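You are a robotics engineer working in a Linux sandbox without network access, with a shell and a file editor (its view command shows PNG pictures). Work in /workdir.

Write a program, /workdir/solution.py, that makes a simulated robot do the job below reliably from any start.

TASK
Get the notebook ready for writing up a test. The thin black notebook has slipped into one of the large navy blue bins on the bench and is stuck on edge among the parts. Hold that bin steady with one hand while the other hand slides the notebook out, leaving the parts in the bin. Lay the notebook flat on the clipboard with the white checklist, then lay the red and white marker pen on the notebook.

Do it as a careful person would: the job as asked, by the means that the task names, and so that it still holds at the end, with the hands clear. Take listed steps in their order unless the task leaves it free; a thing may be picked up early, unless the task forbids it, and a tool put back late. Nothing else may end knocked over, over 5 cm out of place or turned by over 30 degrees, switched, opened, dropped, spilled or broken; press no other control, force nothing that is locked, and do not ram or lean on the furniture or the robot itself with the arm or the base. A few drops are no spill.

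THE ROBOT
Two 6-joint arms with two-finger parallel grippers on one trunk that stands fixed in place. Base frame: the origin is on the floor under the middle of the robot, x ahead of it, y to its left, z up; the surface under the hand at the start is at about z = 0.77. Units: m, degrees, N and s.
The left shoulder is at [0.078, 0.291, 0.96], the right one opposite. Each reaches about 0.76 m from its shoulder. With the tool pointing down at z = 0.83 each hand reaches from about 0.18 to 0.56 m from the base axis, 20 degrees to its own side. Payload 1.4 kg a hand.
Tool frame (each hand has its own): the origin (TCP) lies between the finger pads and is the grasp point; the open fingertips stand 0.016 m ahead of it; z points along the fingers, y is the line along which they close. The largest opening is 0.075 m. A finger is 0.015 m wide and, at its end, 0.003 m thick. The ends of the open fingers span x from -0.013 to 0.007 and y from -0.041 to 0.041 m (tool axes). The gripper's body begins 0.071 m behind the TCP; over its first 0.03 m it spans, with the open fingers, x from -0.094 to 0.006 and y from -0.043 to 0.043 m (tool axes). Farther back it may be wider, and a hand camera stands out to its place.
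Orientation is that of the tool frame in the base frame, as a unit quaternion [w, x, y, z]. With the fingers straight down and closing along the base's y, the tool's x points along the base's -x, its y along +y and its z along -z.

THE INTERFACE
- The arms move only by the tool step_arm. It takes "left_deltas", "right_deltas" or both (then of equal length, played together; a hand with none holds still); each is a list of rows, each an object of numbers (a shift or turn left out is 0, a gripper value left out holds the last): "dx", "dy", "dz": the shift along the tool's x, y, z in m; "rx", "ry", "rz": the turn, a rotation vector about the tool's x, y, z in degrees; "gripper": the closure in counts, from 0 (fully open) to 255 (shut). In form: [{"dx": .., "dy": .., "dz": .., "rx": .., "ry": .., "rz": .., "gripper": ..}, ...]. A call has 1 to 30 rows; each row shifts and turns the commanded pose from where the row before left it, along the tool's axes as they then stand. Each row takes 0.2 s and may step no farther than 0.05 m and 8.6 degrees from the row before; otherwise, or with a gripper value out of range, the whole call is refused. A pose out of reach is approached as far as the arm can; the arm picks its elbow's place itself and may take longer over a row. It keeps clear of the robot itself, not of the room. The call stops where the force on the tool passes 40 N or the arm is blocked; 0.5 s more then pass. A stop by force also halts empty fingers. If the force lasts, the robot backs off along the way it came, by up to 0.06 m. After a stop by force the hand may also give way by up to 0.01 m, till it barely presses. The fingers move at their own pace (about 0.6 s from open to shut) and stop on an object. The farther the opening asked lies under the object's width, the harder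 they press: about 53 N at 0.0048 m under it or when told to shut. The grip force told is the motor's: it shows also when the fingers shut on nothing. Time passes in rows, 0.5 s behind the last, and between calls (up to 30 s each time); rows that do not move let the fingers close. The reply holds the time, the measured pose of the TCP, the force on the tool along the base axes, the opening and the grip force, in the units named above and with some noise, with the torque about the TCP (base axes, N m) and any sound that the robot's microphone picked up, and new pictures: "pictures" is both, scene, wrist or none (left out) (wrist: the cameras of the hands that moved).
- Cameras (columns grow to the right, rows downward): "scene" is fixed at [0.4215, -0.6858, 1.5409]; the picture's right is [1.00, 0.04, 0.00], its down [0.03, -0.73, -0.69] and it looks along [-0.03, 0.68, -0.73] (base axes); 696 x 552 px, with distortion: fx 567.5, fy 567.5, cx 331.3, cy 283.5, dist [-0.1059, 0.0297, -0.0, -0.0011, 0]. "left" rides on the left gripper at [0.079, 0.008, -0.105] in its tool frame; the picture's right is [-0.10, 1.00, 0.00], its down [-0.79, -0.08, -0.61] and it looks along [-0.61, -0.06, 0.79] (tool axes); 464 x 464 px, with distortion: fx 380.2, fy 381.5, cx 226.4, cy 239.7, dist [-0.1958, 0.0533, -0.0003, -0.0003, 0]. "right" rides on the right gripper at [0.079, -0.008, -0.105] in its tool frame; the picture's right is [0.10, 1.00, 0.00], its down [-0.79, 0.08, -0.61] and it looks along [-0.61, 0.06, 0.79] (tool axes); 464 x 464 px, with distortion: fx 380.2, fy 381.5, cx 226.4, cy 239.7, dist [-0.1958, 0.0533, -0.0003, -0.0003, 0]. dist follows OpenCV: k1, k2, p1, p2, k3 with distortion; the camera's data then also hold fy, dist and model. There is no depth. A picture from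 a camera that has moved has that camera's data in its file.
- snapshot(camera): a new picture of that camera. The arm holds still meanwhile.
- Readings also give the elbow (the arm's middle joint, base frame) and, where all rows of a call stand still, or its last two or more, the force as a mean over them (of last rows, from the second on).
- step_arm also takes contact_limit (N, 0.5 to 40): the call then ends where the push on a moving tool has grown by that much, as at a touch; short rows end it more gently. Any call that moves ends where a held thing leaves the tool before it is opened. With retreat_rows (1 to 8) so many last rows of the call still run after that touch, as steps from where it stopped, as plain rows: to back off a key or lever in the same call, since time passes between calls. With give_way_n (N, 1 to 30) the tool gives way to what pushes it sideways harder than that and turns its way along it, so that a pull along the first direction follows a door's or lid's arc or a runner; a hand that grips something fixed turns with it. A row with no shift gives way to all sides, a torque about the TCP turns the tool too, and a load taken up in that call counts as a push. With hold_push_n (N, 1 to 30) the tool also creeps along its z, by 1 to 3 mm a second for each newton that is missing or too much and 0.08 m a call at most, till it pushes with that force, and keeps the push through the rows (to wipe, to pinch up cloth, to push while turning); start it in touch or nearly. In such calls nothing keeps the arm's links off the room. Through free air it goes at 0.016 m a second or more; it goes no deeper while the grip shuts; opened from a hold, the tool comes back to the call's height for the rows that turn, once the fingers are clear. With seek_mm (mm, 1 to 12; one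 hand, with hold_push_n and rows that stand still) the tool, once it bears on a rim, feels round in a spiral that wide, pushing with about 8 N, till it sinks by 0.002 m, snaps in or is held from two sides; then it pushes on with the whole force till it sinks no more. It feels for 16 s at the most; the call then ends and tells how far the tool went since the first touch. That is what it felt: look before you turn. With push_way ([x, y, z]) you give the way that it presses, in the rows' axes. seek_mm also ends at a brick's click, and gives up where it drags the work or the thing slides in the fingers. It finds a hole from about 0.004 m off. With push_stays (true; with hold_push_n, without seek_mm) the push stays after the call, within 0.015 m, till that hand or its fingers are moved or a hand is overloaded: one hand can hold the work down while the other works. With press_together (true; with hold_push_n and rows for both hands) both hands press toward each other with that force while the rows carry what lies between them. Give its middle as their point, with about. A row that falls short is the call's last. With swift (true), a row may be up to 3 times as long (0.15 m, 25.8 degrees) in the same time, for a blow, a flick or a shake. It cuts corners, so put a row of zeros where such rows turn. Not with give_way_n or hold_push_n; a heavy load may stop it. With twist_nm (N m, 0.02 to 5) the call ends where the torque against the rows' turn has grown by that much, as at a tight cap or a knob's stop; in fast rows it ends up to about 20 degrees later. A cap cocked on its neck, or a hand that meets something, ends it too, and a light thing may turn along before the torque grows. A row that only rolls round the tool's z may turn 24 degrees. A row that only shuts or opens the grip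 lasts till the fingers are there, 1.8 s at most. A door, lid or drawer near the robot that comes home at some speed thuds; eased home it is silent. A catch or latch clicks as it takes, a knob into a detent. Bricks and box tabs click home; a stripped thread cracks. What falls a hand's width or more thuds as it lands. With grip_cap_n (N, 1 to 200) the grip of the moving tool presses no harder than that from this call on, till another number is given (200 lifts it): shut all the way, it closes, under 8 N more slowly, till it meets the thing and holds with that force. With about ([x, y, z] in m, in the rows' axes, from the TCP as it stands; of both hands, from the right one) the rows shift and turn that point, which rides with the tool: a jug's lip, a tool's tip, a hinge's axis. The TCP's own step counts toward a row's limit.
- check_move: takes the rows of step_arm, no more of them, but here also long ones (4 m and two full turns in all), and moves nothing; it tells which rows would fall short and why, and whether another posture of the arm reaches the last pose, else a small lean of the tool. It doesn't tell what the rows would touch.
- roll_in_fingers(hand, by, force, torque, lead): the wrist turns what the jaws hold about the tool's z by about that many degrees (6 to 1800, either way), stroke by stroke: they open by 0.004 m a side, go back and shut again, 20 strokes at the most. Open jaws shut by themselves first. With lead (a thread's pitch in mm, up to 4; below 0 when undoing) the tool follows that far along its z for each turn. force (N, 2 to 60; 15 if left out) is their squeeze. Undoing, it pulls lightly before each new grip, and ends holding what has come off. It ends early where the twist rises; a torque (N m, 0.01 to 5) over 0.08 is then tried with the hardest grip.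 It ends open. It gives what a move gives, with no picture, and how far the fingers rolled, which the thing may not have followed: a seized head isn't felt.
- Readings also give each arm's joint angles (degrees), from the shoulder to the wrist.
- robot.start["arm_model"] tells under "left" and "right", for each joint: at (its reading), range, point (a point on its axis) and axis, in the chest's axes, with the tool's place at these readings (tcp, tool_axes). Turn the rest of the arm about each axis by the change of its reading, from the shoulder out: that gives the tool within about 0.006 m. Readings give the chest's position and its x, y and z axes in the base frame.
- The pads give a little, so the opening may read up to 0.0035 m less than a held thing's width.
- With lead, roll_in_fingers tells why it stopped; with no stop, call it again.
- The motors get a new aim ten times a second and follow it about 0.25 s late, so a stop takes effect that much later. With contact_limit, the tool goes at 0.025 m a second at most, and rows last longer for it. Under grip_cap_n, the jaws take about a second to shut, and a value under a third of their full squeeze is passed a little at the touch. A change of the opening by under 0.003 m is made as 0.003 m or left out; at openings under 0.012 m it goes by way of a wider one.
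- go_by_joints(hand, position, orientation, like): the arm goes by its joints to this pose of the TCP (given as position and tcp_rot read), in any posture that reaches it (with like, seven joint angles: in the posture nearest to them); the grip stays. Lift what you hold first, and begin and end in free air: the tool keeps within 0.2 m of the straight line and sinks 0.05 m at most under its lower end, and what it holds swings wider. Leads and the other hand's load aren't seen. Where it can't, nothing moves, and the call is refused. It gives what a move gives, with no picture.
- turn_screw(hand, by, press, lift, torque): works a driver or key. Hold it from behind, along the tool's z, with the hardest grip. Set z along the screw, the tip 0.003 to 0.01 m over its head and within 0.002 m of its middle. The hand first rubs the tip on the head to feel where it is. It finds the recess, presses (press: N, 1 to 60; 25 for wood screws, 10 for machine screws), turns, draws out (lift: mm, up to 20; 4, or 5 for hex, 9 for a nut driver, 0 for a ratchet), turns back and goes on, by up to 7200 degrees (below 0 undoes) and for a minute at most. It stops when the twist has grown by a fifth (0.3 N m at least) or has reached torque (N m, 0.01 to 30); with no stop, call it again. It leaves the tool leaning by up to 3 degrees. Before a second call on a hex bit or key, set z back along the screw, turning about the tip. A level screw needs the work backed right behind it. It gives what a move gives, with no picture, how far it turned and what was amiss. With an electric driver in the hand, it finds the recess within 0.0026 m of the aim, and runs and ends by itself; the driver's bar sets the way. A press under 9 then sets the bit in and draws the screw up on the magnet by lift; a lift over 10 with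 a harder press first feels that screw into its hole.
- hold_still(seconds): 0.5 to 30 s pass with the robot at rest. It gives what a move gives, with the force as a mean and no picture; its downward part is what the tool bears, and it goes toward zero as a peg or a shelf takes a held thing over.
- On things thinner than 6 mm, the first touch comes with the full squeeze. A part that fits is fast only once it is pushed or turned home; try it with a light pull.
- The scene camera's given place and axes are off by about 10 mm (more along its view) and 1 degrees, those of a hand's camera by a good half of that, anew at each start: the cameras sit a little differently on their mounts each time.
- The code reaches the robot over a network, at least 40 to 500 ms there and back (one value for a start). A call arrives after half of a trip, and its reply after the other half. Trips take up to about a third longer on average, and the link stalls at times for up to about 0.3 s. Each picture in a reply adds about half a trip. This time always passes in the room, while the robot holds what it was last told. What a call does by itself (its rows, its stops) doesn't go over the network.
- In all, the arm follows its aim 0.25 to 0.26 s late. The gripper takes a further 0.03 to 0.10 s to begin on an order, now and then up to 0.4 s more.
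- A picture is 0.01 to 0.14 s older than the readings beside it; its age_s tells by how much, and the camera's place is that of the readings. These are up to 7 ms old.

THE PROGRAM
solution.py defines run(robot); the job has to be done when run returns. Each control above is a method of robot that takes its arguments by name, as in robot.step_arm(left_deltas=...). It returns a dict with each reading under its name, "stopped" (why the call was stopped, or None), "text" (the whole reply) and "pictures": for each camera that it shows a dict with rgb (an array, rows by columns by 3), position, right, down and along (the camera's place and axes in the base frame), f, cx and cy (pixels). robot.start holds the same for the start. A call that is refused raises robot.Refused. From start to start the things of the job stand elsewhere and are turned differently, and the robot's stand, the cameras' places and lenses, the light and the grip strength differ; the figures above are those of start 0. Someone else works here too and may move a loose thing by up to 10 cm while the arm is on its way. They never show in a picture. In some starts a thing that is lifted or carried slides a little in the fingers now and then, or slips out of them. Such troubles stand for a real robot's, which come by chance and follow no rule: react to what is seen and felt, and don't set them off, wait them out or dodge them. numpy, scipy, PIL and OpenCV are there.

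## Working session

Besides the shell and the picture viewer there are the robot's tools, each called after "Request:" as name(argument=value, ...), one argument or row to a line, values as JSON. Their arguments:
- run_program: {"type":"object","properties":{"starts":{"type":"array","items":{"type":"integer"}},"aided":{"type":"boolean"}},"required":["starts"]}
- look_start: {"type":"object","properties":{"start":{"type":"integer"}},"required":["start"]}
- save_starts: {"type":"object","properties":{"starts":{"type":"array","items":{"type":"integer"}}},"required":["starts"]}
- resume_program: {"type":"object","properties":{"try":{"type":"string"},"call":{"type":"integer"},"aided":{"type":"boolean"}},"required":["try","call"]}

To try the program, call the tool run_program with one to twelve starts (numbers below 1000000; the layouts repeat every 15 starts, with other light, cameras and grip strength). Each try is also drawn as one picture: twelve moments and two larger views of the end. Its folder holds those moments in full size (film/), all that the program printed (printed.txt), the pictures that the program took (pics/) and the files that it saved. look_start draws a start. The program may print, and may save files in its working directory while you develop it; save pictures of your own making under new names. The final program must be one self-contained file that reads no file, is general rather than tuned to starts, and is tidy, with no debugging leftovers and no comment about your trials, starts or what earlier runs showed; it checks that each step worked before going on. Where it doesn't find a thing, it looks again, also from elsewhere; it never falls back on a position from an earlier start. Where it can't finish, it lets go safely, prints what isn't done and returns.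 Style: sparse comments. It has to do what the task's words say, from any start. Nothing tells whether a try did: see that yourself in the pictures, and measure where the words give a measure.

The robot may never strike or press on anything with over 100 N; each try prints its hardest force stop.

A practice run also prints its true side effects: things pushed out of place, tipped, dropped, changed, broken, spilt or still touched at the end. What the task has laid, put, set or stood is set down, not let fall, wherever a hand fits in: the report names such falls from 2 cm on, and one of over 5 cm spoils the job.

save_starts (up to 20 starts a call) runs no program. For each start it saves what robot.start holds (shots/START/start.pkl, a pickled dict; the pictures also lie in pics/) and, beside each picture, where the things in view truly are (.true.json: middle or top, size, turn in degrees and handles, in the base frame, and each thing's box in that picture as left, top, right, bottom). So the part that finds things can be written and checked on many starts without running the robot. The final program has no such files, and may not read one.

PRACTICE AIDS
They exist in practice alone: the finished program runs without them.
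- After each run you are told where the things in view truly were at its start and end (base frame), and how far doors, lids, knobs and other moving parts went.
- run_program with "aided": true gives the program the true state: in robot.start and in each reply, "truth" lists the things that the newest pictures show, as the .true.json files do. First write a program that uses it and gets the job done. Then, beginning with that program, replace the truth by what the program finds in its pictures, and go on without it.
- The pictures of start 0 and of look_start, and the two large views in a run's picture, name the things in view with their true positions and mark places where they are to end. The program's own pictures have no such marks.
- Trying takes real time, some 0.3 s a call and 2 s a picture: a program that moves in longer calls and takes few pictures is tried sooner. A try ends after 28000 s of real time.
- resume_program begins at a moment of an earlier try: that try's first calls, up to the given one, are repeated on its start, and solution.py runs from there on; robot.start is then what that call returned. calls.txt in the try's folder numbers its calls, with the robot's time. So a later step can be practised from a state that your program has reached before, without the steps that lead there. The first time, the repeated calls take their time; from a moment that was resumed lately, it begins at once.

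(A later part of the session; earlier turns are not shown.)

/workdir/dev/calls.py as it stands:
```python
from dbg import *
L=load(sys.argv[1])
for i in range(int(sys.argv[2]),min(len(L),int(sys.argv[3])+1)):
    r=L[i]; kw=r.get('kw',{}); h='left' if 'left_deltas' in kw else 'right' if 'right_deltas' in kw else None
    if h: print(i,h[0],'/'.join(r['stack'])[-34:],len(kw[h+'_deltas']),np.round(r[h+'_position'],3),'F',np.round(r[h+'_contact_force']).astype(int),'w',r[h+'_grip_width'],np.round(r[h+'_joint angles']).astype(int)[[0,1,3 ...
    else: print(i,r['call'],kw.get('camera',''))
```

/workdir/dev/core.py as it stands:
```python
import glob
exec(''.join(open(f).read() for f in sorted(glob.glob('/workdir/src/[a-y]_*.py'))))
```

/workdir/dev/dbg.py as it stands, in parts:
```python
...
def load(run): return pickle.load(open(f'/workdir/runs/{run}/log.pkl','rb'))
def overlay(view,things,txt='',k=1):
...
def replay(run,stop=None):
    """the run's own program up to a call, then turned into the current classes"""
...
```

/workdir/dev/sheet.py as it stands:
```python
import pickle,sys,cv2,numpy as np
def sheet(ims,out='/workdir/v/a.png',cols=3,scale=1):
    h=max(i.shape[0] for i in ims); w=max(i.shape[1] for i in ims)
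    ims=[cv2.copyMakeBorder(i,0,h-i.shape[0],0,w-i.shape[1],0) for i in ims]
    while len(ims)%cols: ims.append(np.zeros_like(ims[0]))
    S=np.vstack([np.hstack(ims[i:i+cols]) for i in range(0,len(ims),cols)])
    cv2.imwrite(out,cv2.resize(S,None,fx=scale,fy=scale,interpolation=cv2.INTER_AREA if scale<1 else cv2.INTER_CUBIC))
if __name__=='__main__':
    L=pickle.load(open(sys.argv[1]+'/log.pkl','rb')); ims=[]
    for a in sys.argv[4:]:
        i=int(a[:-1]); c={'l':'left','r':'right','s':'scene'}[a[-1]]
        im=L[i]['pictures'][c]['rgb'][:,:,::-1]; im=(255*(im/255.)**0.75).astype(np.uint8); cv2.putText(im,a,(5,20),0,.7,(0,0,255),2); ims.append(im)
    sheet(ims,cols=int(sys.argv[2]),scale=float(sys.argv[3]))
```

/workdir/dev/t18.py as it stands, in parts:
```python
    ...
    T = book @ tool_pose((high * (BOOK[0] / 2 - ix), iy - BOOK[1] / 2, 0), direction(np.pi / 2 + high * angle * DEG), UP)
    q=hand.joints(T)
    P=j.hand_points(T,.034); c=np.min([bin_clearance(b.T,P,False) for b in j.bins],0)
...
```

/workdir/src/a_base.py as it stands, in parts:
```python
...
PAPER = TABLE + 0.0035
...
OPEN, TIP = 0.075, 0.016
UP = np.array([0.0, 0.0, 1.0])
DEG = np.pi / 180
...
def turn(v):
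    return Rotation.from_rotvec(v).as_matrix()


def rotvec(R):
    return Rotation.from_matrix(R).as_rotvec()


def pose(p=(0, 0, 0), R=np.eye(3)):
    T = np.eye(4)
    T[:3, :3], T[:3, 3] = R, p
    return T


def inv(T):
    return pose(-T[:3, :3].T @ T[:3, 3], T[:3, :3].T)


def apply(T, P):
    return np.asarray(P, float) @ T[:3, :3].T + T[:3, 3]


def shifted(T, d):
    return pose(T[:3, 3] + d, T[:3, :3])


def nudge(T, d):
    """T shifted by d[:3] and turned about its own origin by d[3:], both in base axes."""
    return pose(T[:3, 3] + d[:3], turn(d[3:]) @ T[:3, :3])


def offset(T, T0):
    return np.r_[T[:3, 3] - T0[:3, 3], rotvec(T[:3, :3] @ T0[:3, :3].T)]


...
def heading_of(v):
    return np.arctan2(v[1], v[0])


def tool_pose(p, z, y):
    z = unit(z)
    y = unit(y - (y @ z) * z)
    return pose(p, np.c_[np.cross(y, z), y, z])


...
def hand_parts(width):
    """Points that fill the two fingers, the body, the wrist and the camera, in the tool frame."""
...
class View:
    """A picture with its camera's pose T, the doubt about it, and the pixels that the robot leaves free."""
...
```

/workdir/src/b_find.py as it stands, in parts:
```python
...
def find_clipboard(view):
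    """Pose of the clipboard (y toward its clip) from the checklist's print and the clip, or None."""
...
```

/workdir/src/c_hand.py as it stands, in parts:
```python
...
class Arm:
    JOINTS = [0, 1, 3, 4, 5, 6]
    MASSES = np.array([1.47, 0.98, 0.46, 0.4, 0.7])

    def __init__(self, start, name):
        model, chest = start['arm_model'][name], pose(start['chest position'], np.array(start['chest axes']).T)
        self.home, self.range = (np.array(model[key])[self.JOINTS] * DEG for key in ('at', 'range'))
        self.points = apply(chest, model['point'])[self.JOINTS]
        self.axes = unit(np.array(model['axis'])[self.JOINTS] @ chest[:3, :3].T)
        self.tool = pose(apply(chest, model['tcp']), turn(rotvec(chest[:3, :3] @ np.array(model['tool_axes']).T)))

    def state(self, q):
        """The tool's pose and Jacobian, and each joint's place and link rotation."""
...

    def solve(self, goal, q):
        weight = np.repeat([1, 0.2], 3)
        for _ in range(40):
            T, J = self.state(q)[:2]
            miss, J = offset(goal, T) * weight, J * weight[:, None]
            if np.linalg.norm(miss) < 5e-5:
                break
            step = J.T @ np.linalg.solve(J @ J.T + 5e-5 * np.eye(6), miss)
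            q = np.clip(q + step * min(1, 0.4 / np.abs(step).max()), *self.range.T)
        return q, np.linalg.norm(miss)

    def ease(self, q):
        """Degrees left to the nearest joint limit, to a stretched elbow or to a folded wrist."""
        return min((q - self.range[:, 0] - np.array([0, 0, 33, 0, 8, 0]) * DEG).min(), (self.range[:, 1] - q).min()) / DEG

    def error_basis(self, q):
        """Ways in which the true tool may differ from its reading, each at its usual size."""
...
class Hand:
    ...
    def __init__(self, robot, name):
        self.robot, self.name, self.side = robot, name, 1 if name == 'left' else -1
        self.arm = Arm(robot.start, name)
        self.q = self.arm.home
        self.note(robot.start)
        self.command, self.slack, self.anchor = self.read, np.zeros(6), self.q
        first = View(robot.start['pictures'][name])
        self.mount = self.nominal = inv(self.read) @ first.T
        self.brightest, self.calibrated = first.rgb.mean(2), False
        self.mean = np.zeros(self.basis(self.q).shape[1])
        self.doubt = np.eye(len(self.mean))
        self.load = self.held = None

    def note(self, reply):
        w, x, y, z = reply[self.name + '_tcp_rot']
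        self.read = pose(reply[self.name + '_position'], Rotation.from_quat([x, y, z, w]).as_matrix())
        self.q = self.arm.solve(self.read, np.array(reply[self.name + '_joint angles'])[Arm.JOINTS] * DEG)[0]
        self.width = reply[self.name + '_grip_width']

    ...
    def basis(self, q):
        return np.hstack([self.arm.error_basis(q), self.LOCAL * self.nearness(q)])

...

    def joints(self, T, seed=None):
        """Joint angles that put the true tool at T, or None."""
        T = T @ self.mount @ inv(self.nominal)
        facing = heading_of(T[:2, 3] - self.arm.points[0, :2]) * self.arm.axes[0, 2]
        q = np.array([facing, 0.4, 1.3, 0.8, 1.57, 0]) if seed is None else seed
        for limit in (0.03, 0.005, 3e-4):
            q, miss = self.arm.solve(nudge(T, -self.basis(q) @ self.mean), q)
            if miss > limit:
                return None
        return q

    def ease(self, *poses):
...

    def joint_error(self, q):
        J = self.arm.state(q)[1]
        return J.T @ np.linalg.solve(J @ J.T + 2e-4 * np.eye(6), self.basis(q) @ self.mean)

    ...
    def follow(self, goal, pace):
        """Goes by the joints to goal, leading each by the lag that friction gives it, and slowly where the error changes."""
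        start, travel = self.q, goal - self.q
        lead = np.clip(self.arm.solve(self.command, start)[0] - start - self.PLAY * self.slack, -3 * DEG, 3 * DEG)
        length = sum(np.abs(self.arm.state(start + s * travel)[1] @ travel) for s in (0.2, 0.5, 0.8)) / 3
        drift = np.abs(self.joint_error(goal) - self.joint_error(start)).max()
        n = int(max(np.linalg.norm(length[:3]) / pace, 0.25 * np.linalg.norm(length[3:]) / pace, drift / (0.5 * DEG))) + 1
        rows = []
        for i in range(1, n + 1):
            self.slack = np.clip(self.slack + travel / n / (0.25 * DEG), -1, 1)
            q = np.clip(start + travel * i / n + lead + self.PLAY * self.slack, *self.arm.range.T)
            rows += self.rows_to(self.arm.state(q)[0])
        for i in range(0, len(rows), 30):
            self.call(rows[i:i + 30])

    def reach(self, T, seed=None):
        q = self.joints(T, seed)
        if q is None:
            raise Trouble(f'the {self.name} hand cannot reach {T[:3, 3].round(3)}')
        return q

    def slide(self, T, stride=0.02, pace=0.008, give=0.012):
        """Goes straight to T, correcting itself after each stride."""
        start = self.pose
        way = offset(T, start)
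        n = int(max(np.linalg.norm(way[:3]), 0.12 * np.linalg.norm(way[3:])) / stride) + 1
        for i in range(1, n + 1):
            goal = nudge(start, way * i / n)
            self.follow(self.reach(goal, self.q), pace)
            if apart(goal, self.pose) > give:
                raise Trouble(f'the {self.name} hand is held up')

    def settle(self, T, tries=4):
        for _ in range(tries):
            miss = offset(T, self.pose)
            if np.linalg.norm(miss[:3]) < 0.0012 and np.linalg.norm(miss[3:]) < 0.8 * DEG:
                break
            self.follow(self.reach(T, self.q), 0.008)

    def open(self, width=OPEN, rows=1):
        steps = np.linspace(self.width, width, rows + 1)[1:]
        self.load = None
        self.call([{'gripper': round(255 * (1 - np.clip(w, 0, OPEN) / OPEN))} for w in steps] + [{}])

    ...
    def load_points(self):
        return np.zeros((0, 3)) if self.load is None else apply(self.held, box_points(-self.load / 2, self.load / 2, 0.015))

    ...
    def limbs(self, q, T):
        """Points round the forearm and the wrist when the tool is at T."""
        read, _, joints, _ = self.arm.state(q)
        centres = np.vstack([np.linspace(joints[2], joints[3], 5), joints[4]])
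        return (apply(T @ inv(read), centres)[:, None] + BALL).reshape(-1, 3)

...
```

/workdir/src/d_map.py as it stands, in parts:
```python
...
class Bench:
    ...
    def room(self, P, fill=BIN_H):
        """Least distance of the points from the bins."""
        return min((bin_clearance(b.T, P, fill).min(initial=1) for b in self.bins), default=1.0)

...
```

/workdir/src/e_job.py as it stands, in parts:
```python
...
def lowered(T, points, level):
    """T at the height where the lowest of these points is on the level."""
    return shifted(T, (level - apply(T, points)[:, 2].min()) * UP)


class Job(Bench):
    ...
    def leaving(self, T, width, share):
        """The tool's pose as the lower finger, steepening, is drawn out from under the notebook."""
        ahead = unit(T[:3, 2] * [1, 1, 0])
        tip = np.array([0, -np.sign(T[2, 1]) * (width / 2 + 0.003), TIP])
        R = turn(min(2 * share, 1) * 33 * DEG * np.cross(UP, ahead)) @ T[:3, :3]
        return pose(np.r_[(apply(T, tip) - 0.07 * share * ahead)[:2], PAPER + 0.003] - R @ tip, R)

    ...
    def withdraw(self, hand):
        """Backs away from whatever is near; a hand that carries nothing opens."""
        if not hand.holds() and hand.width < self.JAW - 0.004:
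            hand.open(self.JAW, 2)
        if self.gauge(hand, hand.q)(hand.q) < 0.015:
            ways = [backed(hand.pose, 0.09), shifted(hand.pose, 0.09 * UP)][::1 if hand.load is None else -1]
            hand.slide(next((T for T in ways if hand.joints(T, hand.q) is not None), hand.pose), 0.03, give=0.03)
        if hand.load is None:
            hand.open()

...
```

```bash
cd /workdir/dev && python3 calls.py 013_start1 50 80; cat ../runs/013_start1/printed.txt | cut -c1-250; python3 - <<'E'
import pickle
L=pickle.load(open('/workdir/runs/013_start1/log.pkl','rb'))
for i,r in enumerate(L):
    if r.get('stopped'): print(i, r['text'][:600]); break
print(L[0]['arm_model'])
E
```

```text
50 r ake_out_book/close_in/look/picture 5 [0.551 0.048 0.969] F [-4 -4  0] w 0.075 [33 35 78 18 96 84] 
51 snapshot right
52 r ake_out_book/close_in/slide/follow 4 [0.571 0.057 0.947] F [-5 -4 -1] w 0.075 [32 41 73 17 95 84] 
53 r ake_out_book/close_in/slide/follow 4 [0.594 0.064 0.931] F [-8 -4  0] w 0.075 [32 48 66 16 95 83] 
54 r ake_out_book/close_in/look/picture 5 [0.594 0.064 0.931] F [-7 -4  0] w 0.075 [32 48 66 16 95 83] 
55 snapshot right
56 r take_out_book/close_in/open 2 [0.594 0.064 0.931] F [-4 -2 -1] w 0.0343 [32 48 66 16 95 83] 
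57 r ake_out_book/close_in/slide/follow 3 [0.605 0.066 0.915] F [-12  -6  -1] w 0.0343 [31 52 63 16 94 83] 
58 r ake_out_book/close_in/slide/follow 3 [0.622 0.073 0.904] F [-9 -5 -1] w 0.0343 [31 57 55 18 94 83] 
59 r ake_out_book/close_in/slide/follow 3 [0.635 0.077 0.888] F [-12  -6   0] w 0.0343 [30 63 47 20 93 83] 
60 r ke_out_book/close_in/settle/follow 1 [0.633 0.075 0.881] F [13  8 -1] w 0.0343 [30 63 48 20 94 83] 
61 r ke_out_book/close_in/settle/follow 1 [0.633 0.076 0.884] F [-1  0 -2] w 0.0343 [30 63 49 20 94 83] 
62 r ke_out_book/close_in/settle/follow 1 [0.636 0.078 0.894] F [ 7  4 -1] w 0.0343 [31 63 48 20 94 83] 
63 r ke_out_book/close_in/settle/follow 1 [0.633 0.074 0.883] F [14  9 -2] w 0.0343 [30 63 49 19 94 83] 
64 r take_out_book/shut 3 [0.636 0.077 0.889] F [3 3 0] w 0.0126 [30 62 49 18 94 83] 
65 r take_out_book/slide/follow 2 [0.626 0.073 0.894] F [12  6 -2] w 0.0126 [31 59 53 18 94 83] 
66 r take_out_book/slide/follow 3 [0.617 0.07  0.906] F [11  5 -1] w 0.0126 [31 55 58 17 94 83] 
67 r take_out_book/slide/follow 3 [0.608 0.07  0.916] F [ 4  2 -3] w 0.0126 [31 52 61 16 94 84] 
68 r take_out_book/slide/follow 3 [0.599 0.065 0.928] F [12  7 -2] w 0.0126 [31 49 65 16 94 84] 
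69 r take_out_book/slide/follow 2 [0.591 0.062 0.938] F [-2 -1 -3] w 0.0126 [32 46 68 16 95 84] 
70 r take_out_book/slide/follow 2 [0.583 0.062 0.952] F [11  7 -2] w 0.0126 [32 43 70 16 95 84] 
71 r take_out_book/slide/follow 2 [0.573 0.058 0.962] F [ 8  3 -1] w 0.0126 [32 40 72 17 95 84] 
72 r take_out_book/slide/follow 2 [0.565 0.059 0.974] F [ 7  2 -1] w 0.0126 [33 38 74 17 95 84] 
73 r take_out_book/slide/follow 2 [0.556 0.055 0.982] F [ 1  0 -3] w 0.0126 [33 36 76 18 96 85] 
74 r take_out_book/slide/follow 2 [0.546 0.052 0.995] F [ 6  5 -1] w 0.0126 [33 33 78 19 96 85] 
75 r take_out_book/travel/follow 12 [ 0.328 -0.004  0.979] F [-2  1 -3] w 0.0126 [ 29   0 129   3  56  69] 
76 r take_out_book/travel/follow 15 [ 0.304 -0.223  0.931] F [ 1  1 -2] w 0.0126 [-23 -10 165 -24  23  50] 
77 l take_out_book/withdraw/open 3 [0.697 0.13  0.87 ] F [-1  1  2] w 0.0338 [13 63 46 21 81 -2] 
78 l ake_out_book/withdraw/slide/follow 4 [0.679 0.136 0.88 ] F [10 -3  0] w 0.0338 [13 56 57 18 81 -3] 
79 l ake_out_book/withdraw/slide/follow 4 [0.666 0.146 0.898] F [ 2 -1  0] w 0.0338 [12 51 62 18 81 -3] 
80 l ake_out_book/withdraw/slide/follow 3 [0.653 0.152 0.915] F [ 8 -3  0] w 0.0338 [12 46 68 17 80 -3] 
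# 94 lay_book/slide/follow ['right hand out of reach, approached as far as the arm can: row 2 (row 2: the arm would mee']
Trouble: the right arm was stopped: out of reach
# 107 lay_book/slide/follow ['right hand out of reach, approached as far as the arm can: row 1 (row 1: the arm would mee']
Trouble: the right arm was stopped: out of reach
# 120 lay_book/slide/follow ['right hand out of reach, approached as far as the arm can: row 2 (row 2: the arm would mee']
Trouble: the right arm was stopped: out of reach
# 133 lay_book/slide/follow ['right hand out of reach, approached as far as the arm can: row 2 (row 2: the arm would mee']
Trouble: the right arm was stopped: out of reach
# 134 clear/put_down/slide/follow ['right hand out of reach, approached as far as the arm can: row 1 (row 1: the arm would mee']
Trouble: the right arm was stopped: out of reach
Not done: lay the notebook on the clipboard; lay the marker on the notebook
calls 143 time 231.3
{'left': {'at': [27.8, 10.86, 0.0, 82.25, 86.63, 89.67, 27.64], 'range': [[-148.0, 173.0], [-88.0, 118.0], [0.0, 0.0], [2.0, 175.0], [-88.0, 88.0], [2.0, 178.0], [-118.0, 118.0]], 'point': [[0.06, 0.3, -0.0409], [0.0777, 0.2907, 0.0], [0.0777, 0.2907, 0.0], [0.1217, 0.2675, 0.2593], [0.341, 0.1518, 0.3059], [0.3762, 0.1333, 0.2321], [0.3413, 0.1515, 0.1966]], 'axis': [[0.0, 0.0, -1.0], [0.4664, 0.8846, 0.0], [0.0, 0.0, 0.0], [0.4664, 0.8846, 0.0], [0.4664, 0.8846, 0.0], [0.8846, -0.4664, 0.0046], [-0.0014, 0.0072, 1.0]], 'slides': [False, False, False, False, False, False, False], 'tcp': [0.2975, 0.1506, 0.0656], 'tool_axes': [[-1.0, 0.0027, -0.0014], [0.0027, 1.0, -0.0072], [0.0014, -0.0072, -1.0]]}, 'right': {'at': [41.65, 12.84, 0.0, 79.8, 87.11, 90.24, 41.6], 'range': [[-148.0, 173.0], [-88.0, 118.0], [0.0, 0.0], [2.0, 175.0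], [-88.0, 88.0], [2.0, 178.0], [-118.0, 118.0]], 'point': [[0.06, -0.3, -0.0409], [0.0749, -0.2867, 0.0], [0.0749, -0.2867, 0.0], [0.1188, -0.2477, 0.2574], [0.3037, -0.0832, 0.3061], [0.3335, -0.0567, 0.2322], [0.3042, -0.083, 0.1968]], 'axis': [[0.0, 0.0, 1.0], [-0.6646, 0.7472, 0.0], [0.0, 0.0, 0.0], [-0.6646, 0.7472, 0.0], [-0.6646, 0.7472, 0.0], [-0.7472, -0.6646, -0.0044], [0.0061, -0.0002, -1.0]], 'slides': [False, False, False, False, False, False, False], 'tcp': [0.261, -0.0831, 0.0655], 'tool_axes': [[-1.0, -0.001, -0.0061], [-0.001, 1.0, -0.0002], [0.0061, -0.0002, -1.0]]}}
```

```bash
cd /workdir/dev && cat > t31.py <<'E'
from dbg import *
from core import *
import glob,os
for d in sorted(glob.glob('/workdir/runs/0[01]*')):
    run=os.path.basename(d)
    if not os.path.exists(d+'/log.pkl'): continue
    L=load(run); out=[]
    for h in ('left','right'):
        best=(9,)
        for i,r in enumerate(L):
            if h+'_position' not in r: continue
            w,x,y,z=r[h+'_tcp_rot']; T=pose(r[h+'_position'],Rotation.from_quat([x,y,z,w]).as_matrix())
            P=apply(T,np.vstack(hand_parts(r[h+'_grip_width'])))
            lowP=P[P[:,2]<0.93]
            if len(lowP) and lowP[:,0].min()<best[0]: best=(lowP[:,0].min(),i,lowP[lowP[:,0].argmin()].round(3))
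            if 'body' in r.get('text','') and h+' hand out' in r['text']: out.append((i,P[P[:,0].argmin()].round(3)))
        if best[0]<0.24: print(run,h,best[1:],out[:2])
E
python3 t31.py; python3 - <<'E'
import pickle
L=pickle.load(open('/workdir/runs/013_start1/log.pkl','rb'))
print(L[94]['text'][:500])
E
```

```text
003_start4 right (17, array([ 0.226, -0.182,  0.925])) []
004_start1 right (30, array([ 0.17 , -0.264,  0.884])) []
005_start12 right (30, array([ 0.17 , -0.262,  0.886])) []
005_start6 right (30, array([ 0.171, -0.263,  0.885])) []
005_start9 right (30, array([ 0.172, -0.264,  0.885])) []
008_start0 right (85, array([ 0.161, -0.338,  0.909])) []
009_start0 left (108, array([ 0.228, -0.21 ,  0.929])) []
009_start0 right (79, array([ 0.162, -0.33 ,  0.91 ])) []
010_start1 right (75, array([ 0.164, -0.361,  0.856])) []
010_start11 left (116, array([ 0.231, -0.167,  0.916])) []
010_start11 right (80, array([ 0.163, -0.339,  0.907])) []
010_start13 right (67, array([ 0.24 , -0.383,  0.924])) []
010_start2 right (78, array([ 0.152, -0.297,  0.915])) []
010_start8 right (84, array([ 0.16 , -0.31 ,  0.908])) []
013_start1 right (139, array([ 0.084, -0.307,  0.888])) [(94, array([ 0.122, -0.261,  0.876])), (107, array([ 0.122, -0.26 ,  0.876]))]
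013_start13 right (145, array([ 0.085, -0.331,  0.888])) [(100, array([ 0.127, -0.27 ,  0.879])), (113, array([ 0.126, -0.268,  0.88 ]))]
013_start3 right (98, array([ 0.138, -0.271,  0.883])) []
013_start5 right (125, array([ 0.155, -0.299,  0.915])) []
time_s: 151.0
left_position: [0.2544, 0.4095, 1.0113]
left_tcp_rot: [0.133, -0.258, 0.956, 0.037]
left_contact_force: [1.8, 0.2, 1.0]
left_ft_torque: [-0.01, -0.1, 0.02]
left_grip_width: 0.075
left_grip_force: 0.0
left_joint angles: [-29.3, -15.3, 0.0, 109.9, 69.5, 90.3, 0.8]
left_elbow: [0.0171, 0.2761, 1.2151]
right_position: [0.2961, -0.2223, 0.8507]
right_tcp_rot: [0.194, 0.269, 0.747, 0.576]
right_contact_force: [-0.2, 0.5, 2.7]
right_ft_torque: [-0.11, 0.21, -0.12]
right_grip_width: 0.0126
```

```bash
cd /workdir/dev && python3 - <<'E'
import pickle
L=pickle.load(open('/workdir/runs/013_start1/log.pkl','rb'))
print(L[94]['text'][500:])
E
python3 calls.py 013_start1 88 96;python3 calls.py 013_start1 132 142; python3 calls.py 013_start5 84 135
```

```text
right_grip_force: 50.0
right_joint angles: [-23.9, 25.0, 0.0, 167.7, -55.8, 20.8, 46.1]
right_elbow: [0.1799, -0.3531, 1.1989]
right hand out of reach, approached as far as the arm can: row 2 (row 2: the arm would meet the robot's body; short by 0.006 m and 0.0 degrees)
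right joints allow a turn about the tool's z of: [70.0, 0.0]
chest position: [0.0001, 0.0001, 0.9602]
chest axes: [[1.0, 0.0, 0.0], [0.0, 1.0, 0.0], [0.0, 0.0, 1.0]]
88 snapshot right
89 r lay_book/slide/follow 7 [ 0.299 -0.222  0.898] F [0 0 2] w 0.0126 [-23   2 167 -35  22  49] 
90 r lay_book/slide/follow 6 [ 0.296 -0.22   0.872] F [-1 -2  2] w 0.0126 [-23  15 168 -47  21  47] 
91 r lay_book/look/picture 5 [ 0.296 -0.221  0.872] F [0 0 0] w 0.0126 [-24  15 168 -47  21  47] 
92 snapshot right
93 r lay_book/slide/follow 3 [ 0.295 -0.221  0.857] F [0 2 0] w 0.0126 [-24  22 168 -55  21  47] 
94 r lay_book/slide/follow 2 [ 0.296 -0.222  0.851] F [0 0 3] w 0.0126 [-24  25 168 -56  21  46] 
95 l clear/withdraw/open 2 [0.254 0.41  1.011] F [3 0 2] w 0.075 [-29 -15 110  70  90   1] 
96 r clear/withdraw/slide/follow 6 [ 0.3   -0.222  0.882] F [ 2 -2 -6] w 0.0126 [-24  11 167 -43  21  47] 
132 r lay_book/slide/follow 3 [ 0.295 -0.222  0.857] F [-2 -1  2] w 0.0126 [-24  22 168 -54  21  46] 
133 r lay_book/slide/follow 2 [ 0.296 -0.223  0.851] F [-2  1  3] w 0.0126 [-24  25 168 -56  21  46] 
134 r clear/put_down/slide/follow 2 [ 0.296 -0.223  0.851] F [-1  0  3] w 0.0126 [-24  25 168 -56  21  46] 
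135 r clear/put_down/open 5 [ 0.296 -0.223  0.851] F [ 1  2 -2] w 0.0499 [-24  26 168 -57  20  47] 
136 l clear/withdraw/open 2 [0.253 0.409 1.011] F [1 1 0] w 0.075 [-29 -16 110  70  90   1] 
137 r clear/withdraw/slide/follow 11 [ 0.283 -0.248  0.859] F [ 2  1 -3] w 0.0499 [-33  16 164 -25  16  24] 
138 r clear/withdraw/slide/follow 14 [ 0.266 -0.27   0.869] F [ 1  2 -2] w 0.0499 [-42  16 156  15  14  -5] 
139 r clear/withdraw/slide/follow 20 [ 0.26  -0.278  0.867] F [0 3 2] w 0.0499 [-46  18 153  24  14 -16] 
140 r clear/withdraw/open 2 [ 0.261 -0.279  0.867] F [1 2 1] w 0.0747 [-46  18 153  24  14 -15] 
141 r clear/park/travel/follow 30 [ 0.294 -0.365  0.912] F [ 2  0 -2] w 0.0747 [-43  -6 136  40  44 -15] 
142 r clear/park/travel/follow 9 [ 0.248 -0.41   1.016] F [-3  1 -4] w 0.0747 [-30 -16 109  71  91  -1] 
84 r take_out_book/travel/follow 13 [ 0.334 -0.23   0.924] F [ 4 -4 -2] w 0.0126 [-21   2 148   0  22  32] 
85 l take_out_book/withdraw/open 3 [0.698 0.13  0.873] F [2 0 0] w 0.0338 [13 61 49 19 81 -9] 
86 l ake_out_book/withdraw/slide/follow 3 [0.68  0.137 0.88 ] F [-3  0  0] w 0.0338 [13 55 58 17 81 -9] 
87 l ake_out_book/withdraw/slide/follow 4 [0.668 0.146 0.902] F [10 -2 -1] w 0.0338 [12 49 64 15 80 -9] 
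88 l ake_out_book/withdraw/slide/follow 3 [0.652 0.153 0.917] F [13 -2  2] w 0.0338 [12 44 70 15 80 -9] 
89 l ake_out_book/withdraw/slide/follow 3 [0.636 0.161 0.934] F [12 -1  1] w 0.0338 [ 12  39  75  15  80 -10] 
90 l take_out_book/withdraw/open 2 [0.635 0.162 0.932] F [ 4 -1 -1] w 0.075 [ 11  39  76  15  80 -10] 
91 l take_out_book/look/picture 5 [0.635 0.162 0.932] F [ 4 -1  0] w 0.075 [ 11  39  76  15  80 -10] 
92 snapshot left
93 l take_out_book/park/travel/follow 16 [0.253 0.411 1.012] F [4 1 3] w 0.075 [-30 -15 110  69  90   0] 
94 r lay_book/travel/follow 1 [ 0.327 -0.227  0.923] F [-2  4 -1] w 0.0126 [-21   3 147   3  21  31] 
95 r lay_book/look/picture 5 [ 0.327 -0.227  0.923] F [-2  3 -1] w 0.0126 [-21   3 147   3  21  31] 
96 snapshot right
97 r lay_book/slide/follow 4 [ 0.329 -0.23   0.893] F [0 0 0] w 0.0126 [-21  11 149  -5  20  30] 
98 r lay_book/slide/follow 4 [ 0.328 -0.23   0.864] F [0 0 2] w 0.0126 [-21  19 150 -14  20  30] 
99 r lay_book/look/picture 5 [ 0.328 -0.229  0.863] F [-1 -1  0] w 0.0126 [-21  19 150 -15  20  30] 
100 snapshot right
101 r lay_book/slide/follow 4 [ 0.329 -0.23   0.894] F [ 0  2 -4] w 0.0126 [-21  11 148  -4  20  29] 
102 r lay_book/slide/follow 4 [ 0.326 -0.229  0.922] F [ 1  1 -4] w 0.0126 [-22   4 147   5  20  29] 
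103 r book/view_board/peer/travel/follow 10 [ 0.328 -0.075  1.138] F [-4  0 -7] w 0.0126 [ 18 -12 102  41  50  42] 
104 r book/view_board/peer/travel/follow 12 [ 0.201 -0.085  1.008] F [ 0 -5 -4] w 0.0126 [ 62  -4 101  81 112  86] 
105 r _book/view_board/peer/look/picture 5 [ 0.2   -0.085  1.007] F [ 0 -3 -4] w 0.0126 [ 62  -4 101  82 112  87] 
106 snapshot right
107 r lay_book/travel/follow 16 [ 0.322 -0.064  1.141] F [4 1 3] w 0.0126 [ 20 -16 106  36  52  56] 
108 r lay_book/travel/follow 15 [ 0.333 -0.232  0.92 ] F [-1  0  2] w 0.0126 [-21   4 146   4  22  29] 
109 r lay_book/look/picture 5 [ 0.333 -0.232  0.92 ] F [0 0 1] w 0.0126 [-21   4 146   4  22  29] 
110 snapshot right
111 r lay_book/slide/follow 4 [ 0.329 -0.231  0.892] F [-2  2  2] w 0.0126 [-22  11 149  -4  21  29] 
112 r lay_book/slide/follow 4 [ 0.328 -0.23   0.863] F [0 0 1] w 0.0126 [-22  19 150 -14  20  30] 
113 r lay_book/look/picture 5 [ 0.328 -0.23   0.863] F [ 0 -1  1] w 0.0126 [-22  19 150 -14  20  30] 
114 snapshot right
115 r lay_book/slide/follow 2 [ 0.328 -0.23   0.849] F [-1 -2  1] w 0.0126 [-22  23 150 -19  20  30] 
116 r lay_book/slide/follow 2 [ 0.326 -0.229  0.836] F [ 0  1 -2] w 0.0126 [-21  27 151 -22  20  30] 
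117 r lay_book/slide/follow 2 [ 0.327 -0.23   0.824] F [-2  0  2] w 0.0126 [-21  31 150 -24  20  28] 
118 r lay_book/settle/follow 1 [ 0.326 -0.23   0.823] F [ 1  1 -1] w 0.0126 [-22  31 151 -27  20  30] 
119 r lay_book/open 6 [ 0.325 -0.228  0.825] F [ 0 -1 -1] w 0.0598 [-22  31 151 -27  19  30] 
120 r lay_book/slide/follow 2 [ 0.328 -0.23   0.812] F [ 0 -2  1] w 0.06 [-22  35 149 -29  19  28] 
121 r lay_book/slide/follow 8 [ 0.322 -0.234  0.813] F [ 1 -1 -3] w 0.0598 [-19  24 147  -7  33  22] 
122 r lay_book/slide/follow 8 [ 0.316 -0.239  0.808] F [-1 -1 -3] w 0.0598 [-15  17 146   4  47  23] 
123 r lay_book/slide/follow 4 [ 0.313 -0.248  0.809] F [-1  0 -2] w 0.0598 [-14  15 143  11  53  22] 
124 r lay_book/slide/follow 2 [ 0.306 -0.261  0.808] F [ 3  0 -2] w 0.0598 [-18  15 143  13  53  18] 
125 r lay_book/slide/follow 2 [ 0.296 -0.272  0.808] F [-2  1  2] w 0.0598 [-21  15 143  16  52  14] 
126 r lay_book/slide/follow 3 [ 0.296 -0.272  0.857] F [-1  0 -4] w 0.0598 [-21   5 139  31  52  13] 
127 r lay_book/slide/follow 3 [ 0.297 -0.272  0.91 ] F [ 1  1 -2] w 0.0598 [-21  -2 132  44  52  14] 
128 r lay_book/open 2 [ 0.297 -0.273  0.91 ] F [ 1 -1 -1] w 0.075 [-21  -3 132  44  52  14] 
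129 r view_board/peer/travel/follow 8 [ 0.304 -0.14   0.988] F [-5 -4 -4] w 0.075 [28 11 91 79 93 53] 
130 r view_board/peer/look/picture 5 [ 0.304 -0.14   0.988] F [-3 -2 -2] w 0.075 [28 11 91 79 92 53] 
131 snapshot right
132 snapshot scene
133 r arker/scan/peer/park/travel/follow 10 [ 0.251 -0.41   1.012] F [ 3 -1  3] w 0.075 [-30 -15 109  71  90   0] 
134 l ake_marker/scan/peer/travel/follow 9 [0.454 0.367 0.979] F [-11  -1  -4] w 0.075 [ -7  34  60  81  88 -32] 
135 l take_marker/scan/peer/look/picture 5 [0.455 0.366 0.979] F [-8 -1 -4] w 0.075 [ -7  34  60  81  88 -32] 
```

```bash
cd /workdir && cp solution.py dev/good2.py && python3 - <<'E'
import re
p='src/c_hand.py'; s=open(p).read()
a=s.index("    def solve(self, goal, q):"); b=s.index("    def ease(self, q):")
s=s[:a]+'''    def solve(self, goal):
        """Joint angles for this reading of the tool, whatever their limits; the elbow is straight if it is too far."""
        base, shoulder, elbow, wrist, bend, roll = self.points
        yaw_axis, pitch_axis, _, _, bend_axis, roll_axis = self.axes
        centre = roll + (bend - roll) @ roll_axis * roll_axis
        move = goal @ inv(self.tool)
        yaw = angle_about(yaw_axis, centre - base, apply(move, centre) - base)
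        move = pose(base) @ pose(R=turn(-yaw * yaw_axis)) @ pose(-base) @ move
        pointing = move[:3, :3] @ roll_axis
        bent = np.arcsin(pitch_axis @ pointing) - np.arcsin(pitch_axis @ roll_axis)
        bent *= np.sign(np.cross(bend_axis, roll_axis) @ pitch_axis)
        pitch = angle_about(pitch_axis, turn(bent * bend_axis) @ roll_axis, pointing)
        rolled = rotvec((turn(pitch * pitch_axis) @ turn(bent * bend_axis)).T @ move[:3, :3]) @ roll_axis
        span = apply(move, centre) + turn(pitch * pitch_axis) @ (wrist - centre) - shoulder
        upper, fore = elbow - shoulder, wrist - elbow
        cosine = (span @ span - upper @ upper - fore @ fore) / (2 * np.linalg.norm(upper) * np.linalg.norm(fore))
        fold = np.arccos(np.clip(cosine, -1, 1)) - angle_about(pitch_axis, upper, fore)
        lift = angle_about(pitch_axis, upper + turn(fold * pitch_axis) @ fore, span)
        return (self.home + [yaw, lift, fold, pitch - lift - fold, bent, rolled] + np.pi) % (2 * np.pi) - np.pi

'''+s[b:]
open(p,'w').write(s)
p='src/a_base.py'; s=open(p).read()
s=s.replace('''def tool_pose(''','''def angle_about(axis, a, b):
    return np.arctan2(axis @ np.cross(a, b), a @ b - (a @ axis) * (b @ axis))


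def tool_pose(''',1)
open(p,'w').write(s)
E
cd dev && cat > t32.py <<'E'
from dbg import *
from core import *
import time
for run in ('013_start1','013_start3','013_start5'):
  L=load(run)
  for n in ('left','right'):
    A=Arm(L[0],n); rng=np.random.default_rng(0); e=[]
    for k in range(500):
        q=rng.uniform([-60,-20,20,-80,10,-110],[80,70,165,85,170,110])*DEG
        T=A.state(q)[0]; s=A.solve(T); o=offset(A.state(s)[0],T); e.append([np.abs(s-q).max()/DEG,np.linalg.norm(o[:3])*1e3,np.linalg.norm(o[3:])/DEG])
    d=[]
    for r in L:
        if n+'_position' in r:
            w,x,y,z=r[n+'_tcp_rot']; T=pose(r[n+'_position'],Rotation.from_quat([x,y,z,w]).as_matrix()); d.append(A.solve(T)/DEG-np.array(r[n+'_joint angles'])[Arm.JOINTS])
    print(run,n,np.percentile(e,[50,95],axis=0).round(3).tolist(),np.mean(d,0).round(2),np.std(d,0).round(2))
t=time.time()
for k in range(200): A.solve(T)
print((time.time()-t)/200)
t=time.time()
for k in range(200): A.error_basis(q)
print((time.time()-t)/200)
E
python3 t32.py
```

```text
013_start1 left [[0.005, 0.022, 0.0], [0.028, 0.04, 0.0]] [-0.01 -0.    0.04 -0.02  0.01  0.  ] [0.04 0.06 0.11 0.09 0.06 0.05]
013_start1 right [[0.006, 0.021, 0.0], [0.035, 0.037, 0.0]] [-0.    0.02  0.05 -0.06 -0.01 -0.01] [0.05 0.08 0.09 0.19 0.06 0.12]
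013_start3 left [[0.01, 0.033, 0.0], [0.051, 0.059, 0.0]] [-0.04  0.04 -0.03  0.04 -0.   -0.02] [0.03 0.06 0.1  0.1  0.06 0.05]
013_start3 right [[0.005, 0.021, 0.0], [0.028, 0.034, 0.0]] [ 0.    0.02 -0.02 -0.    0.01 -0.01] [0.04 0.06 0.07 0.1  0.06 0.07]
013_start5 left [[0.007, 0.026, 0.0], [0.038, 0.046, 0.0]] [-0.02 -0.01  0.07 -0.07 -0.01 -0.01] [0.04 0.08 0.14 0.11 0.06 0.06]
013_start5 right [[0.003, 0.01, 0.0], [0.018, 0.019, 0.0]] [ 0.02  0.01 -0.02  0.01  0.02  0.  ] [0.05 0.06 0.09 0.11 0.05 0.06]
0.00020476937294006348
0.0005478239059448242
```

```bash
cd /workdir && python3 - <<'E'
p='src/c_hand.py'; s=open(p).read()
s=s.replace('''        """Degrees left to the nearest joint limit, to a stretched elbow or to a folded wrist."""
        return min((q - self.range[:, 0] - np.array([0, 0, 33, 0, 8, 0]) * DEG).min(), (self.range[:, 1] - q).min()) / DEG
''','''        """Degrees left to the nearest joint limit, to a stretched or folded elbow or to a folded wrist."""
        return ((np.array([q - self.range[:, 0], self.range[:, 1] - q])) / DEG - self.MARGINS).min()
''')
s=s.replace('''    MASSES = np.array''','''    MARGINS = np.array([[0, 0, 33, 0, 8, 0], [0, 0, 22, 0, 8, 0]])
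    MASSES = np.array''')
s=s.replace("        self.q = self.arm.home\n","")
s=s.replace("self.q = self.arm.solve(self.read, np.array(reply[self.name + '_joint angles'])[Arm.JOINTS] * DEG)[0]","self.q = self.arm.solve(self.read)")
a=s.index("    def joints(self, T, seed=None):"); b=s.index("    def joint_error(self, q):")
s=s[:a]+'''    def joints(self, T):
        """Joint angles that put the true tool at T, or None."""
        T = T @ self.mount @ inv(self.nominal)
        q = self.arm.solve(T)
        for _ in range(3):
            if self.arm.ease(q) > -40:
                q = self.arm.solve(nudge(T, -self.basis(q) @ self.mean))
        return q if ((q > self.arm.range[:, 0]) & (q < self.arm.range[:, 1])).all() else None

    def ease(self, *poses):
        least = 90
        for q in map(self.joints, poses):
            if q is None:
                return -90
            least = min(least, self.arm.ease(q))
        return least

'''+s[b:]
s=s.replace("self.arm.solve(self.command, start)[0]","self.arm.solve(self.command)")
s=s.replace('''    def reach(self, T, seed=None):
        q = self.joints(T, seed)''','''    def reach(self, T):
        q = self.joints(T)''')
s=s.replace("self.reach(goal, self.q)","self.reach(goal)").replace("self.reach(T, self.q)","self.reach(T)")
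open(p,'w').write(s)
p='src/e_job.py'; s=open(p).read()
s=s.replace("hand.joints(T, hand.q)","hand.joints(T)")
s=s.replace("R = turn(min(2 * share, 1) * 33 * DEG * np.cross(UP, ahead))","R = turn(min(2 * share, 1) * (50 * DEG + np.arcsin(T[2, 2])) * np.cross(UP, ahead))")
open(p,'w').write(s)
E
cd dev && cat > t30.py <<'E'
from dbg import *
from core import *
import time
j=replay(sys.argv[1],int(sys.argv[2])); l,r=j.hands
print(j.board[:3,3], r.held[:3,3], r.held[:3,:3].round(2))
load_,parts=r.load_points(),np.vstack(hand_parts(OPEN))
for pitch,angle, aside in itertools.product((17,25,33),np.arange(0, 360, 10) * DEG, (0, -0.02)):
    flat = j.board @ pose((aside, -0.008, 0), turn(angle * UP)); T = flat @ inv(r.held)
    T = pose(R=turn(pitch * DEG * np.cross(UP, T[:3, 2])) @ T[:3, :3]); T = lowered(shifted(T, flat[:3, 3] - apply(T, load_).mean(0)), load_, PAPER + 0.001)
    path = [T, j.leaving(T, OPEN, 1), shifted(T, 0.1 * UP)]; e=r.ease(*path)
    if e>-15 and min(j.room(apply(P,parts)) for P in path)>-0.005: print(pitch,round(angle/DEG),aside,'head',round(heading_of(T[:,2])/DEG),'ease',round(e),[(r.reach(P)/DEG).round().astype(int).tolist() for P in path[:1]],'hand',[round(j.room(apply(P,parts)),3) for P in path[:2]],'limb',[round(j.room(r.limbs(r.reach(P),P)),3) for P in path[:2]],'minx',apply(T,parts)[:,0].min().round(3), 'z',T[2,3].round(3))
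E
python3 t30.py 013_start1 88
```

```text
ended End() 88
[ 0.3554 -0.1686  0.7735] [-0.0133  0.0055  0.0611] [[-0.71 -0.71 -0.  ]
 [-0.01  0.01  1.  ]
 [-0.71  0.71 -0.01]]
17 300 0 head 47 ease -14 [[-24, 35, 167, -66, 21, 47]] hand [np.float64(0.075), np.float64(0.091)] limb [np.float64(0.1), np.float64(0.124)] minx 0.126 z 0.818
17 310 0 head 57 ease 0 [[-24, 30, 153, -23, 16, 21]] hand [np.float64(0.051), np.float64(0.058)] limb [np.float64(0.054), np.float64(0.089)] minx 0.14 z 0.818
17 310 -0.02 head 57 ease -5 [[-24, 29, 158, -27, 16, 22]] hand [np.float64(0.071), np.float64(0.076)] limb [np.float64(0.071), np.float64(0.105)] minx 0.122 z 0.818
17 320 0 head 67 ease 5 [[-23, 35, 135, 16, 15, -6]] hand [np.float64(0.025), np.float64(0.031)] limb [np.float64(0.022), np.float64(0.055)] minx 0.16 z 0.818
17 320 -0.02 head 67 ease 5 [[-23, 33, 141, 12, 15, -6]] hand [np.float64(0.045), np.float64(0.047)] limb [np.float64(0.036), np.float64(0.071)] minx 0.143 z 0.818
17 330 0 head 77 ease 7 [[-21, 44, 118, 45, 17, -29]] hand [np.float64(-0.002), np.float64(0.006)] limb [np.float64(-0.012), np.float64(0.029)] minx 0.187 z 0.818
17 330 -0.02 head 77 ease 7 [[-21, 41, 124, 41, 17, -28]] hand [np.float64(0.018), np.float64(0.023)] limb [np.float64(0.005), np.float64(0.042)] minx 0.169 z 0.818
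17 340 -0.02 head 87 ease 9 [[-18, 49, 110, 62, 21, -43]] hand [np.float64(-0.005), np.float64(0.001)] limb [np.float64(-0.024), np.float64(0.025)] minx 0.2 z 0.818
25 300 0 head 47 ease -13 [[-21, 13, 166, -36, 29, 42]] hand [np.float64(0.077), np.float64(0.091)] limb [np.float64(0.117), np.float64(0.124)] minx 0.131 z 0.838
25 310 0 head 57 ease 1 [[-22, 17, 152, -9, 24, 22]] hand [np.float64(0.052), np.float64(0.058)] limb [np.float64(0.076), np.float64(0.089)] minx 0.144 z 0.838
25 310 -0.02 head 57 ease -4 [[-21, 14, 157, -12, 24, 23]] hand [np.float64(0.072), np.float64(0.076)] limb [np.float64(0.093), np.float64(0.105)] minx 0.126 z 0.838
25 320 0 head 67 ease 12 [[-21, 24, 138, 16, 22, 2]] hand [np.float64(0.027), np.float64(0.031)] limb [np.float64(0.037), np.float64(0.054)] minx 0.163 z 0.838
25 320 -0.02 head 67 ease 10 [[-20, 21, 143, 13, 22, 3]] hand [np.float64(0.046), np.float64(0.047)] limb [np.float64(0.054), np.float64(0.071)] minx 0.145 z 0.838
25 330 0 head 77 ease 14 [[-19, 33, 123, 39, 24, -16]] hand [np.float64(0.009), np.float64(0.005)] limb [np.float64(0.011), np.float64(0.028)] minx 0.188 z 0.838
25 330 -0.02 head 77 ease 13 [[-19, 30, 129, 35, 23, -15]] hand [np.float64(0.026), np.float64(0.022)] limb [np.float64(0.02), np.float64(0.042)] minx 0.17 z 0.838
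25 340 -0.02 head 87 ease 15 [[-16, 38, 115, 54, 26, -30]] hand [np.float64(0.008), np.float64(-0.0)] limb [np.float64(-0.004), np.float64(0.025)] minx 0.2 z 0.838
33 300 0 head 47 ease -8 [[-16, -1, 161, -13, 37, 41]] hand [np.float64(0.085), np.float64(0.092)] limb [np.float64(0.133), np.float64(0.124)] minx 0.139 z 0.856
33 300 -0.02 head 47 ease -13 [[-15, -6, 166, -14, 38, 43]] hand [np.float64(0.102), np.float64(0.109)] limb [np.float64(0.15), np.float64(0.141)] minx 0.121 z 0.856
33 310 0 head 57 ease 3 [[-18, 7, 150, 3, 32, 25]] hand [np.float64(0.064), np.float64(0.058)] limb [np.float64(0.097), np.float64(0.088)] minx 0.15 z 0.856
33 310 -0.02 head 57 ease -1 [[-17, 3, 154, 1, 33, 26]] hand [np.float64(0.08), np.float64(0.077)] limb [np.float64(0.114), np.float64(0.105)] minx 0.132 z 0.856
33 320 0 head 67 ease 16 [[-18, 15, 137, 21, 30, 8]] hand [np.float64(0.044), np.float64(0.03)] limb [np.float64(0.062), np.float64(0.054)] minx 0.168 z 0.856
33 320 -0.02 head 67 ease 11 [[-17, 12, 142, 18, 31, 9]] hand [np.float64(0.06), np.float64(0.047)] limb [np.float64(0.079), np.float64(0.07)] minx 0.15 z 0.856
33 330 0 head 77 ease 21 [[-16, 24, 125, 38, 31, -7]] hand [np.float64(0.026), np.float64(0.005)] limb [np.float64(0.035), np.float64(0.028)] minx 0.191 z 0.856
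33 330 -0.02 head 77 ease 21 [[-16, 20, 130, 35, 31, -6]] hand [np.float64(0.043), np.float64(0.021)] limb [np.float64(0.048), np.float64(0.041)] minx 0.173 z 0.856
33 340 -0.02 head 87 ease 17 [[-14, 28, 118, 50, 32, -19]] hand [np.float64(0.028), np.float64(-0.001)] limb [np.float64(0.027), np.float64(0.024)] minx 0.201 z 0.856
```

```bash
cd /workdir/dev && cat sheet.py | head -20; python3 - <<'E'
from dbg import *
from core import *
ims=[]
for run,idx in (('013_start3',(96,100)),('013_start5',(96,100)),('013_start1',(88,92))):
    L=load(run); K={k['i']:k for k in pickle.load(open(f'/workdir/runs/{run}/looks.pkl','rb'))}
    for i in idx:
        k=K[i]; v=View(L[i]['pictures'][k['hand']]); v.T=k['T']; v.free=k['free'].astype(np.float32)
        c=find_clipboard(v); print(run,i,None if c is None else (c[:3,3],heading_of(c[:,0])/DEG))
        ims.append(overlay(v,[],f'{run} {i}'))
sheet(ims,cols=3,scale=0.9)
E
```

```text
import pickle,sys,cv2,numpy as np
def sheet(ims,out='/workdir/v/a.png',cols=3,scale=1):
    h=max(i.shape[0] for i in ims); w=max(i.shape[1] for i in ims)
    ims=[cv2.copyMakeBorder(i,0,h-i.shape[0],0,w-i.shape[1],0) for i in ims]
    while len(ims)%cols: ims.append(np.zeros_like(ims[0]))
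    S=np.vstack([np.hstack(ims[i:i+cols]) for i in range(0,len(ims),cols)])
    cv2.imwrite(out,cv2.resize(S,None,fx=scale,fy=scale,interpolation=cv2.INTER_AREA if scale<1 else cv2.INTER_CUBIC))
if __name__=='__main__':
    L=pickle.load(open(sys.argv[1]+'/log.pkl','rb')); ims=[]
    for a in sys.argv[4:]:
        i=int(a[:-1]); c={'l':'left','r':'right','s':'scene'}[a[-1]]
        im=L[i]['pictures'][c]['rgb'][:,:,::-1]; im=(255*(im/255.)**0.75).astype(np.uint8); cv2.putText(im,a,(5,20),0,.7,(0,0,255),2); ims.append(im)
    sheet(ims,cols=int(sys.argv[2]),scale=float(sys.argv[3]))
013_start3 96 None
013_start3 100 None
013_start5 96 None
013_start5 100 None
013_start1 88 (array([ 0.372 , -0.1789,  0.7735]), np.float64(-28.898475617544147))
013_start1 92 (array([ 0.3638, -0.1742,  0.7735]), np.float64(-27.912202317501805))
```

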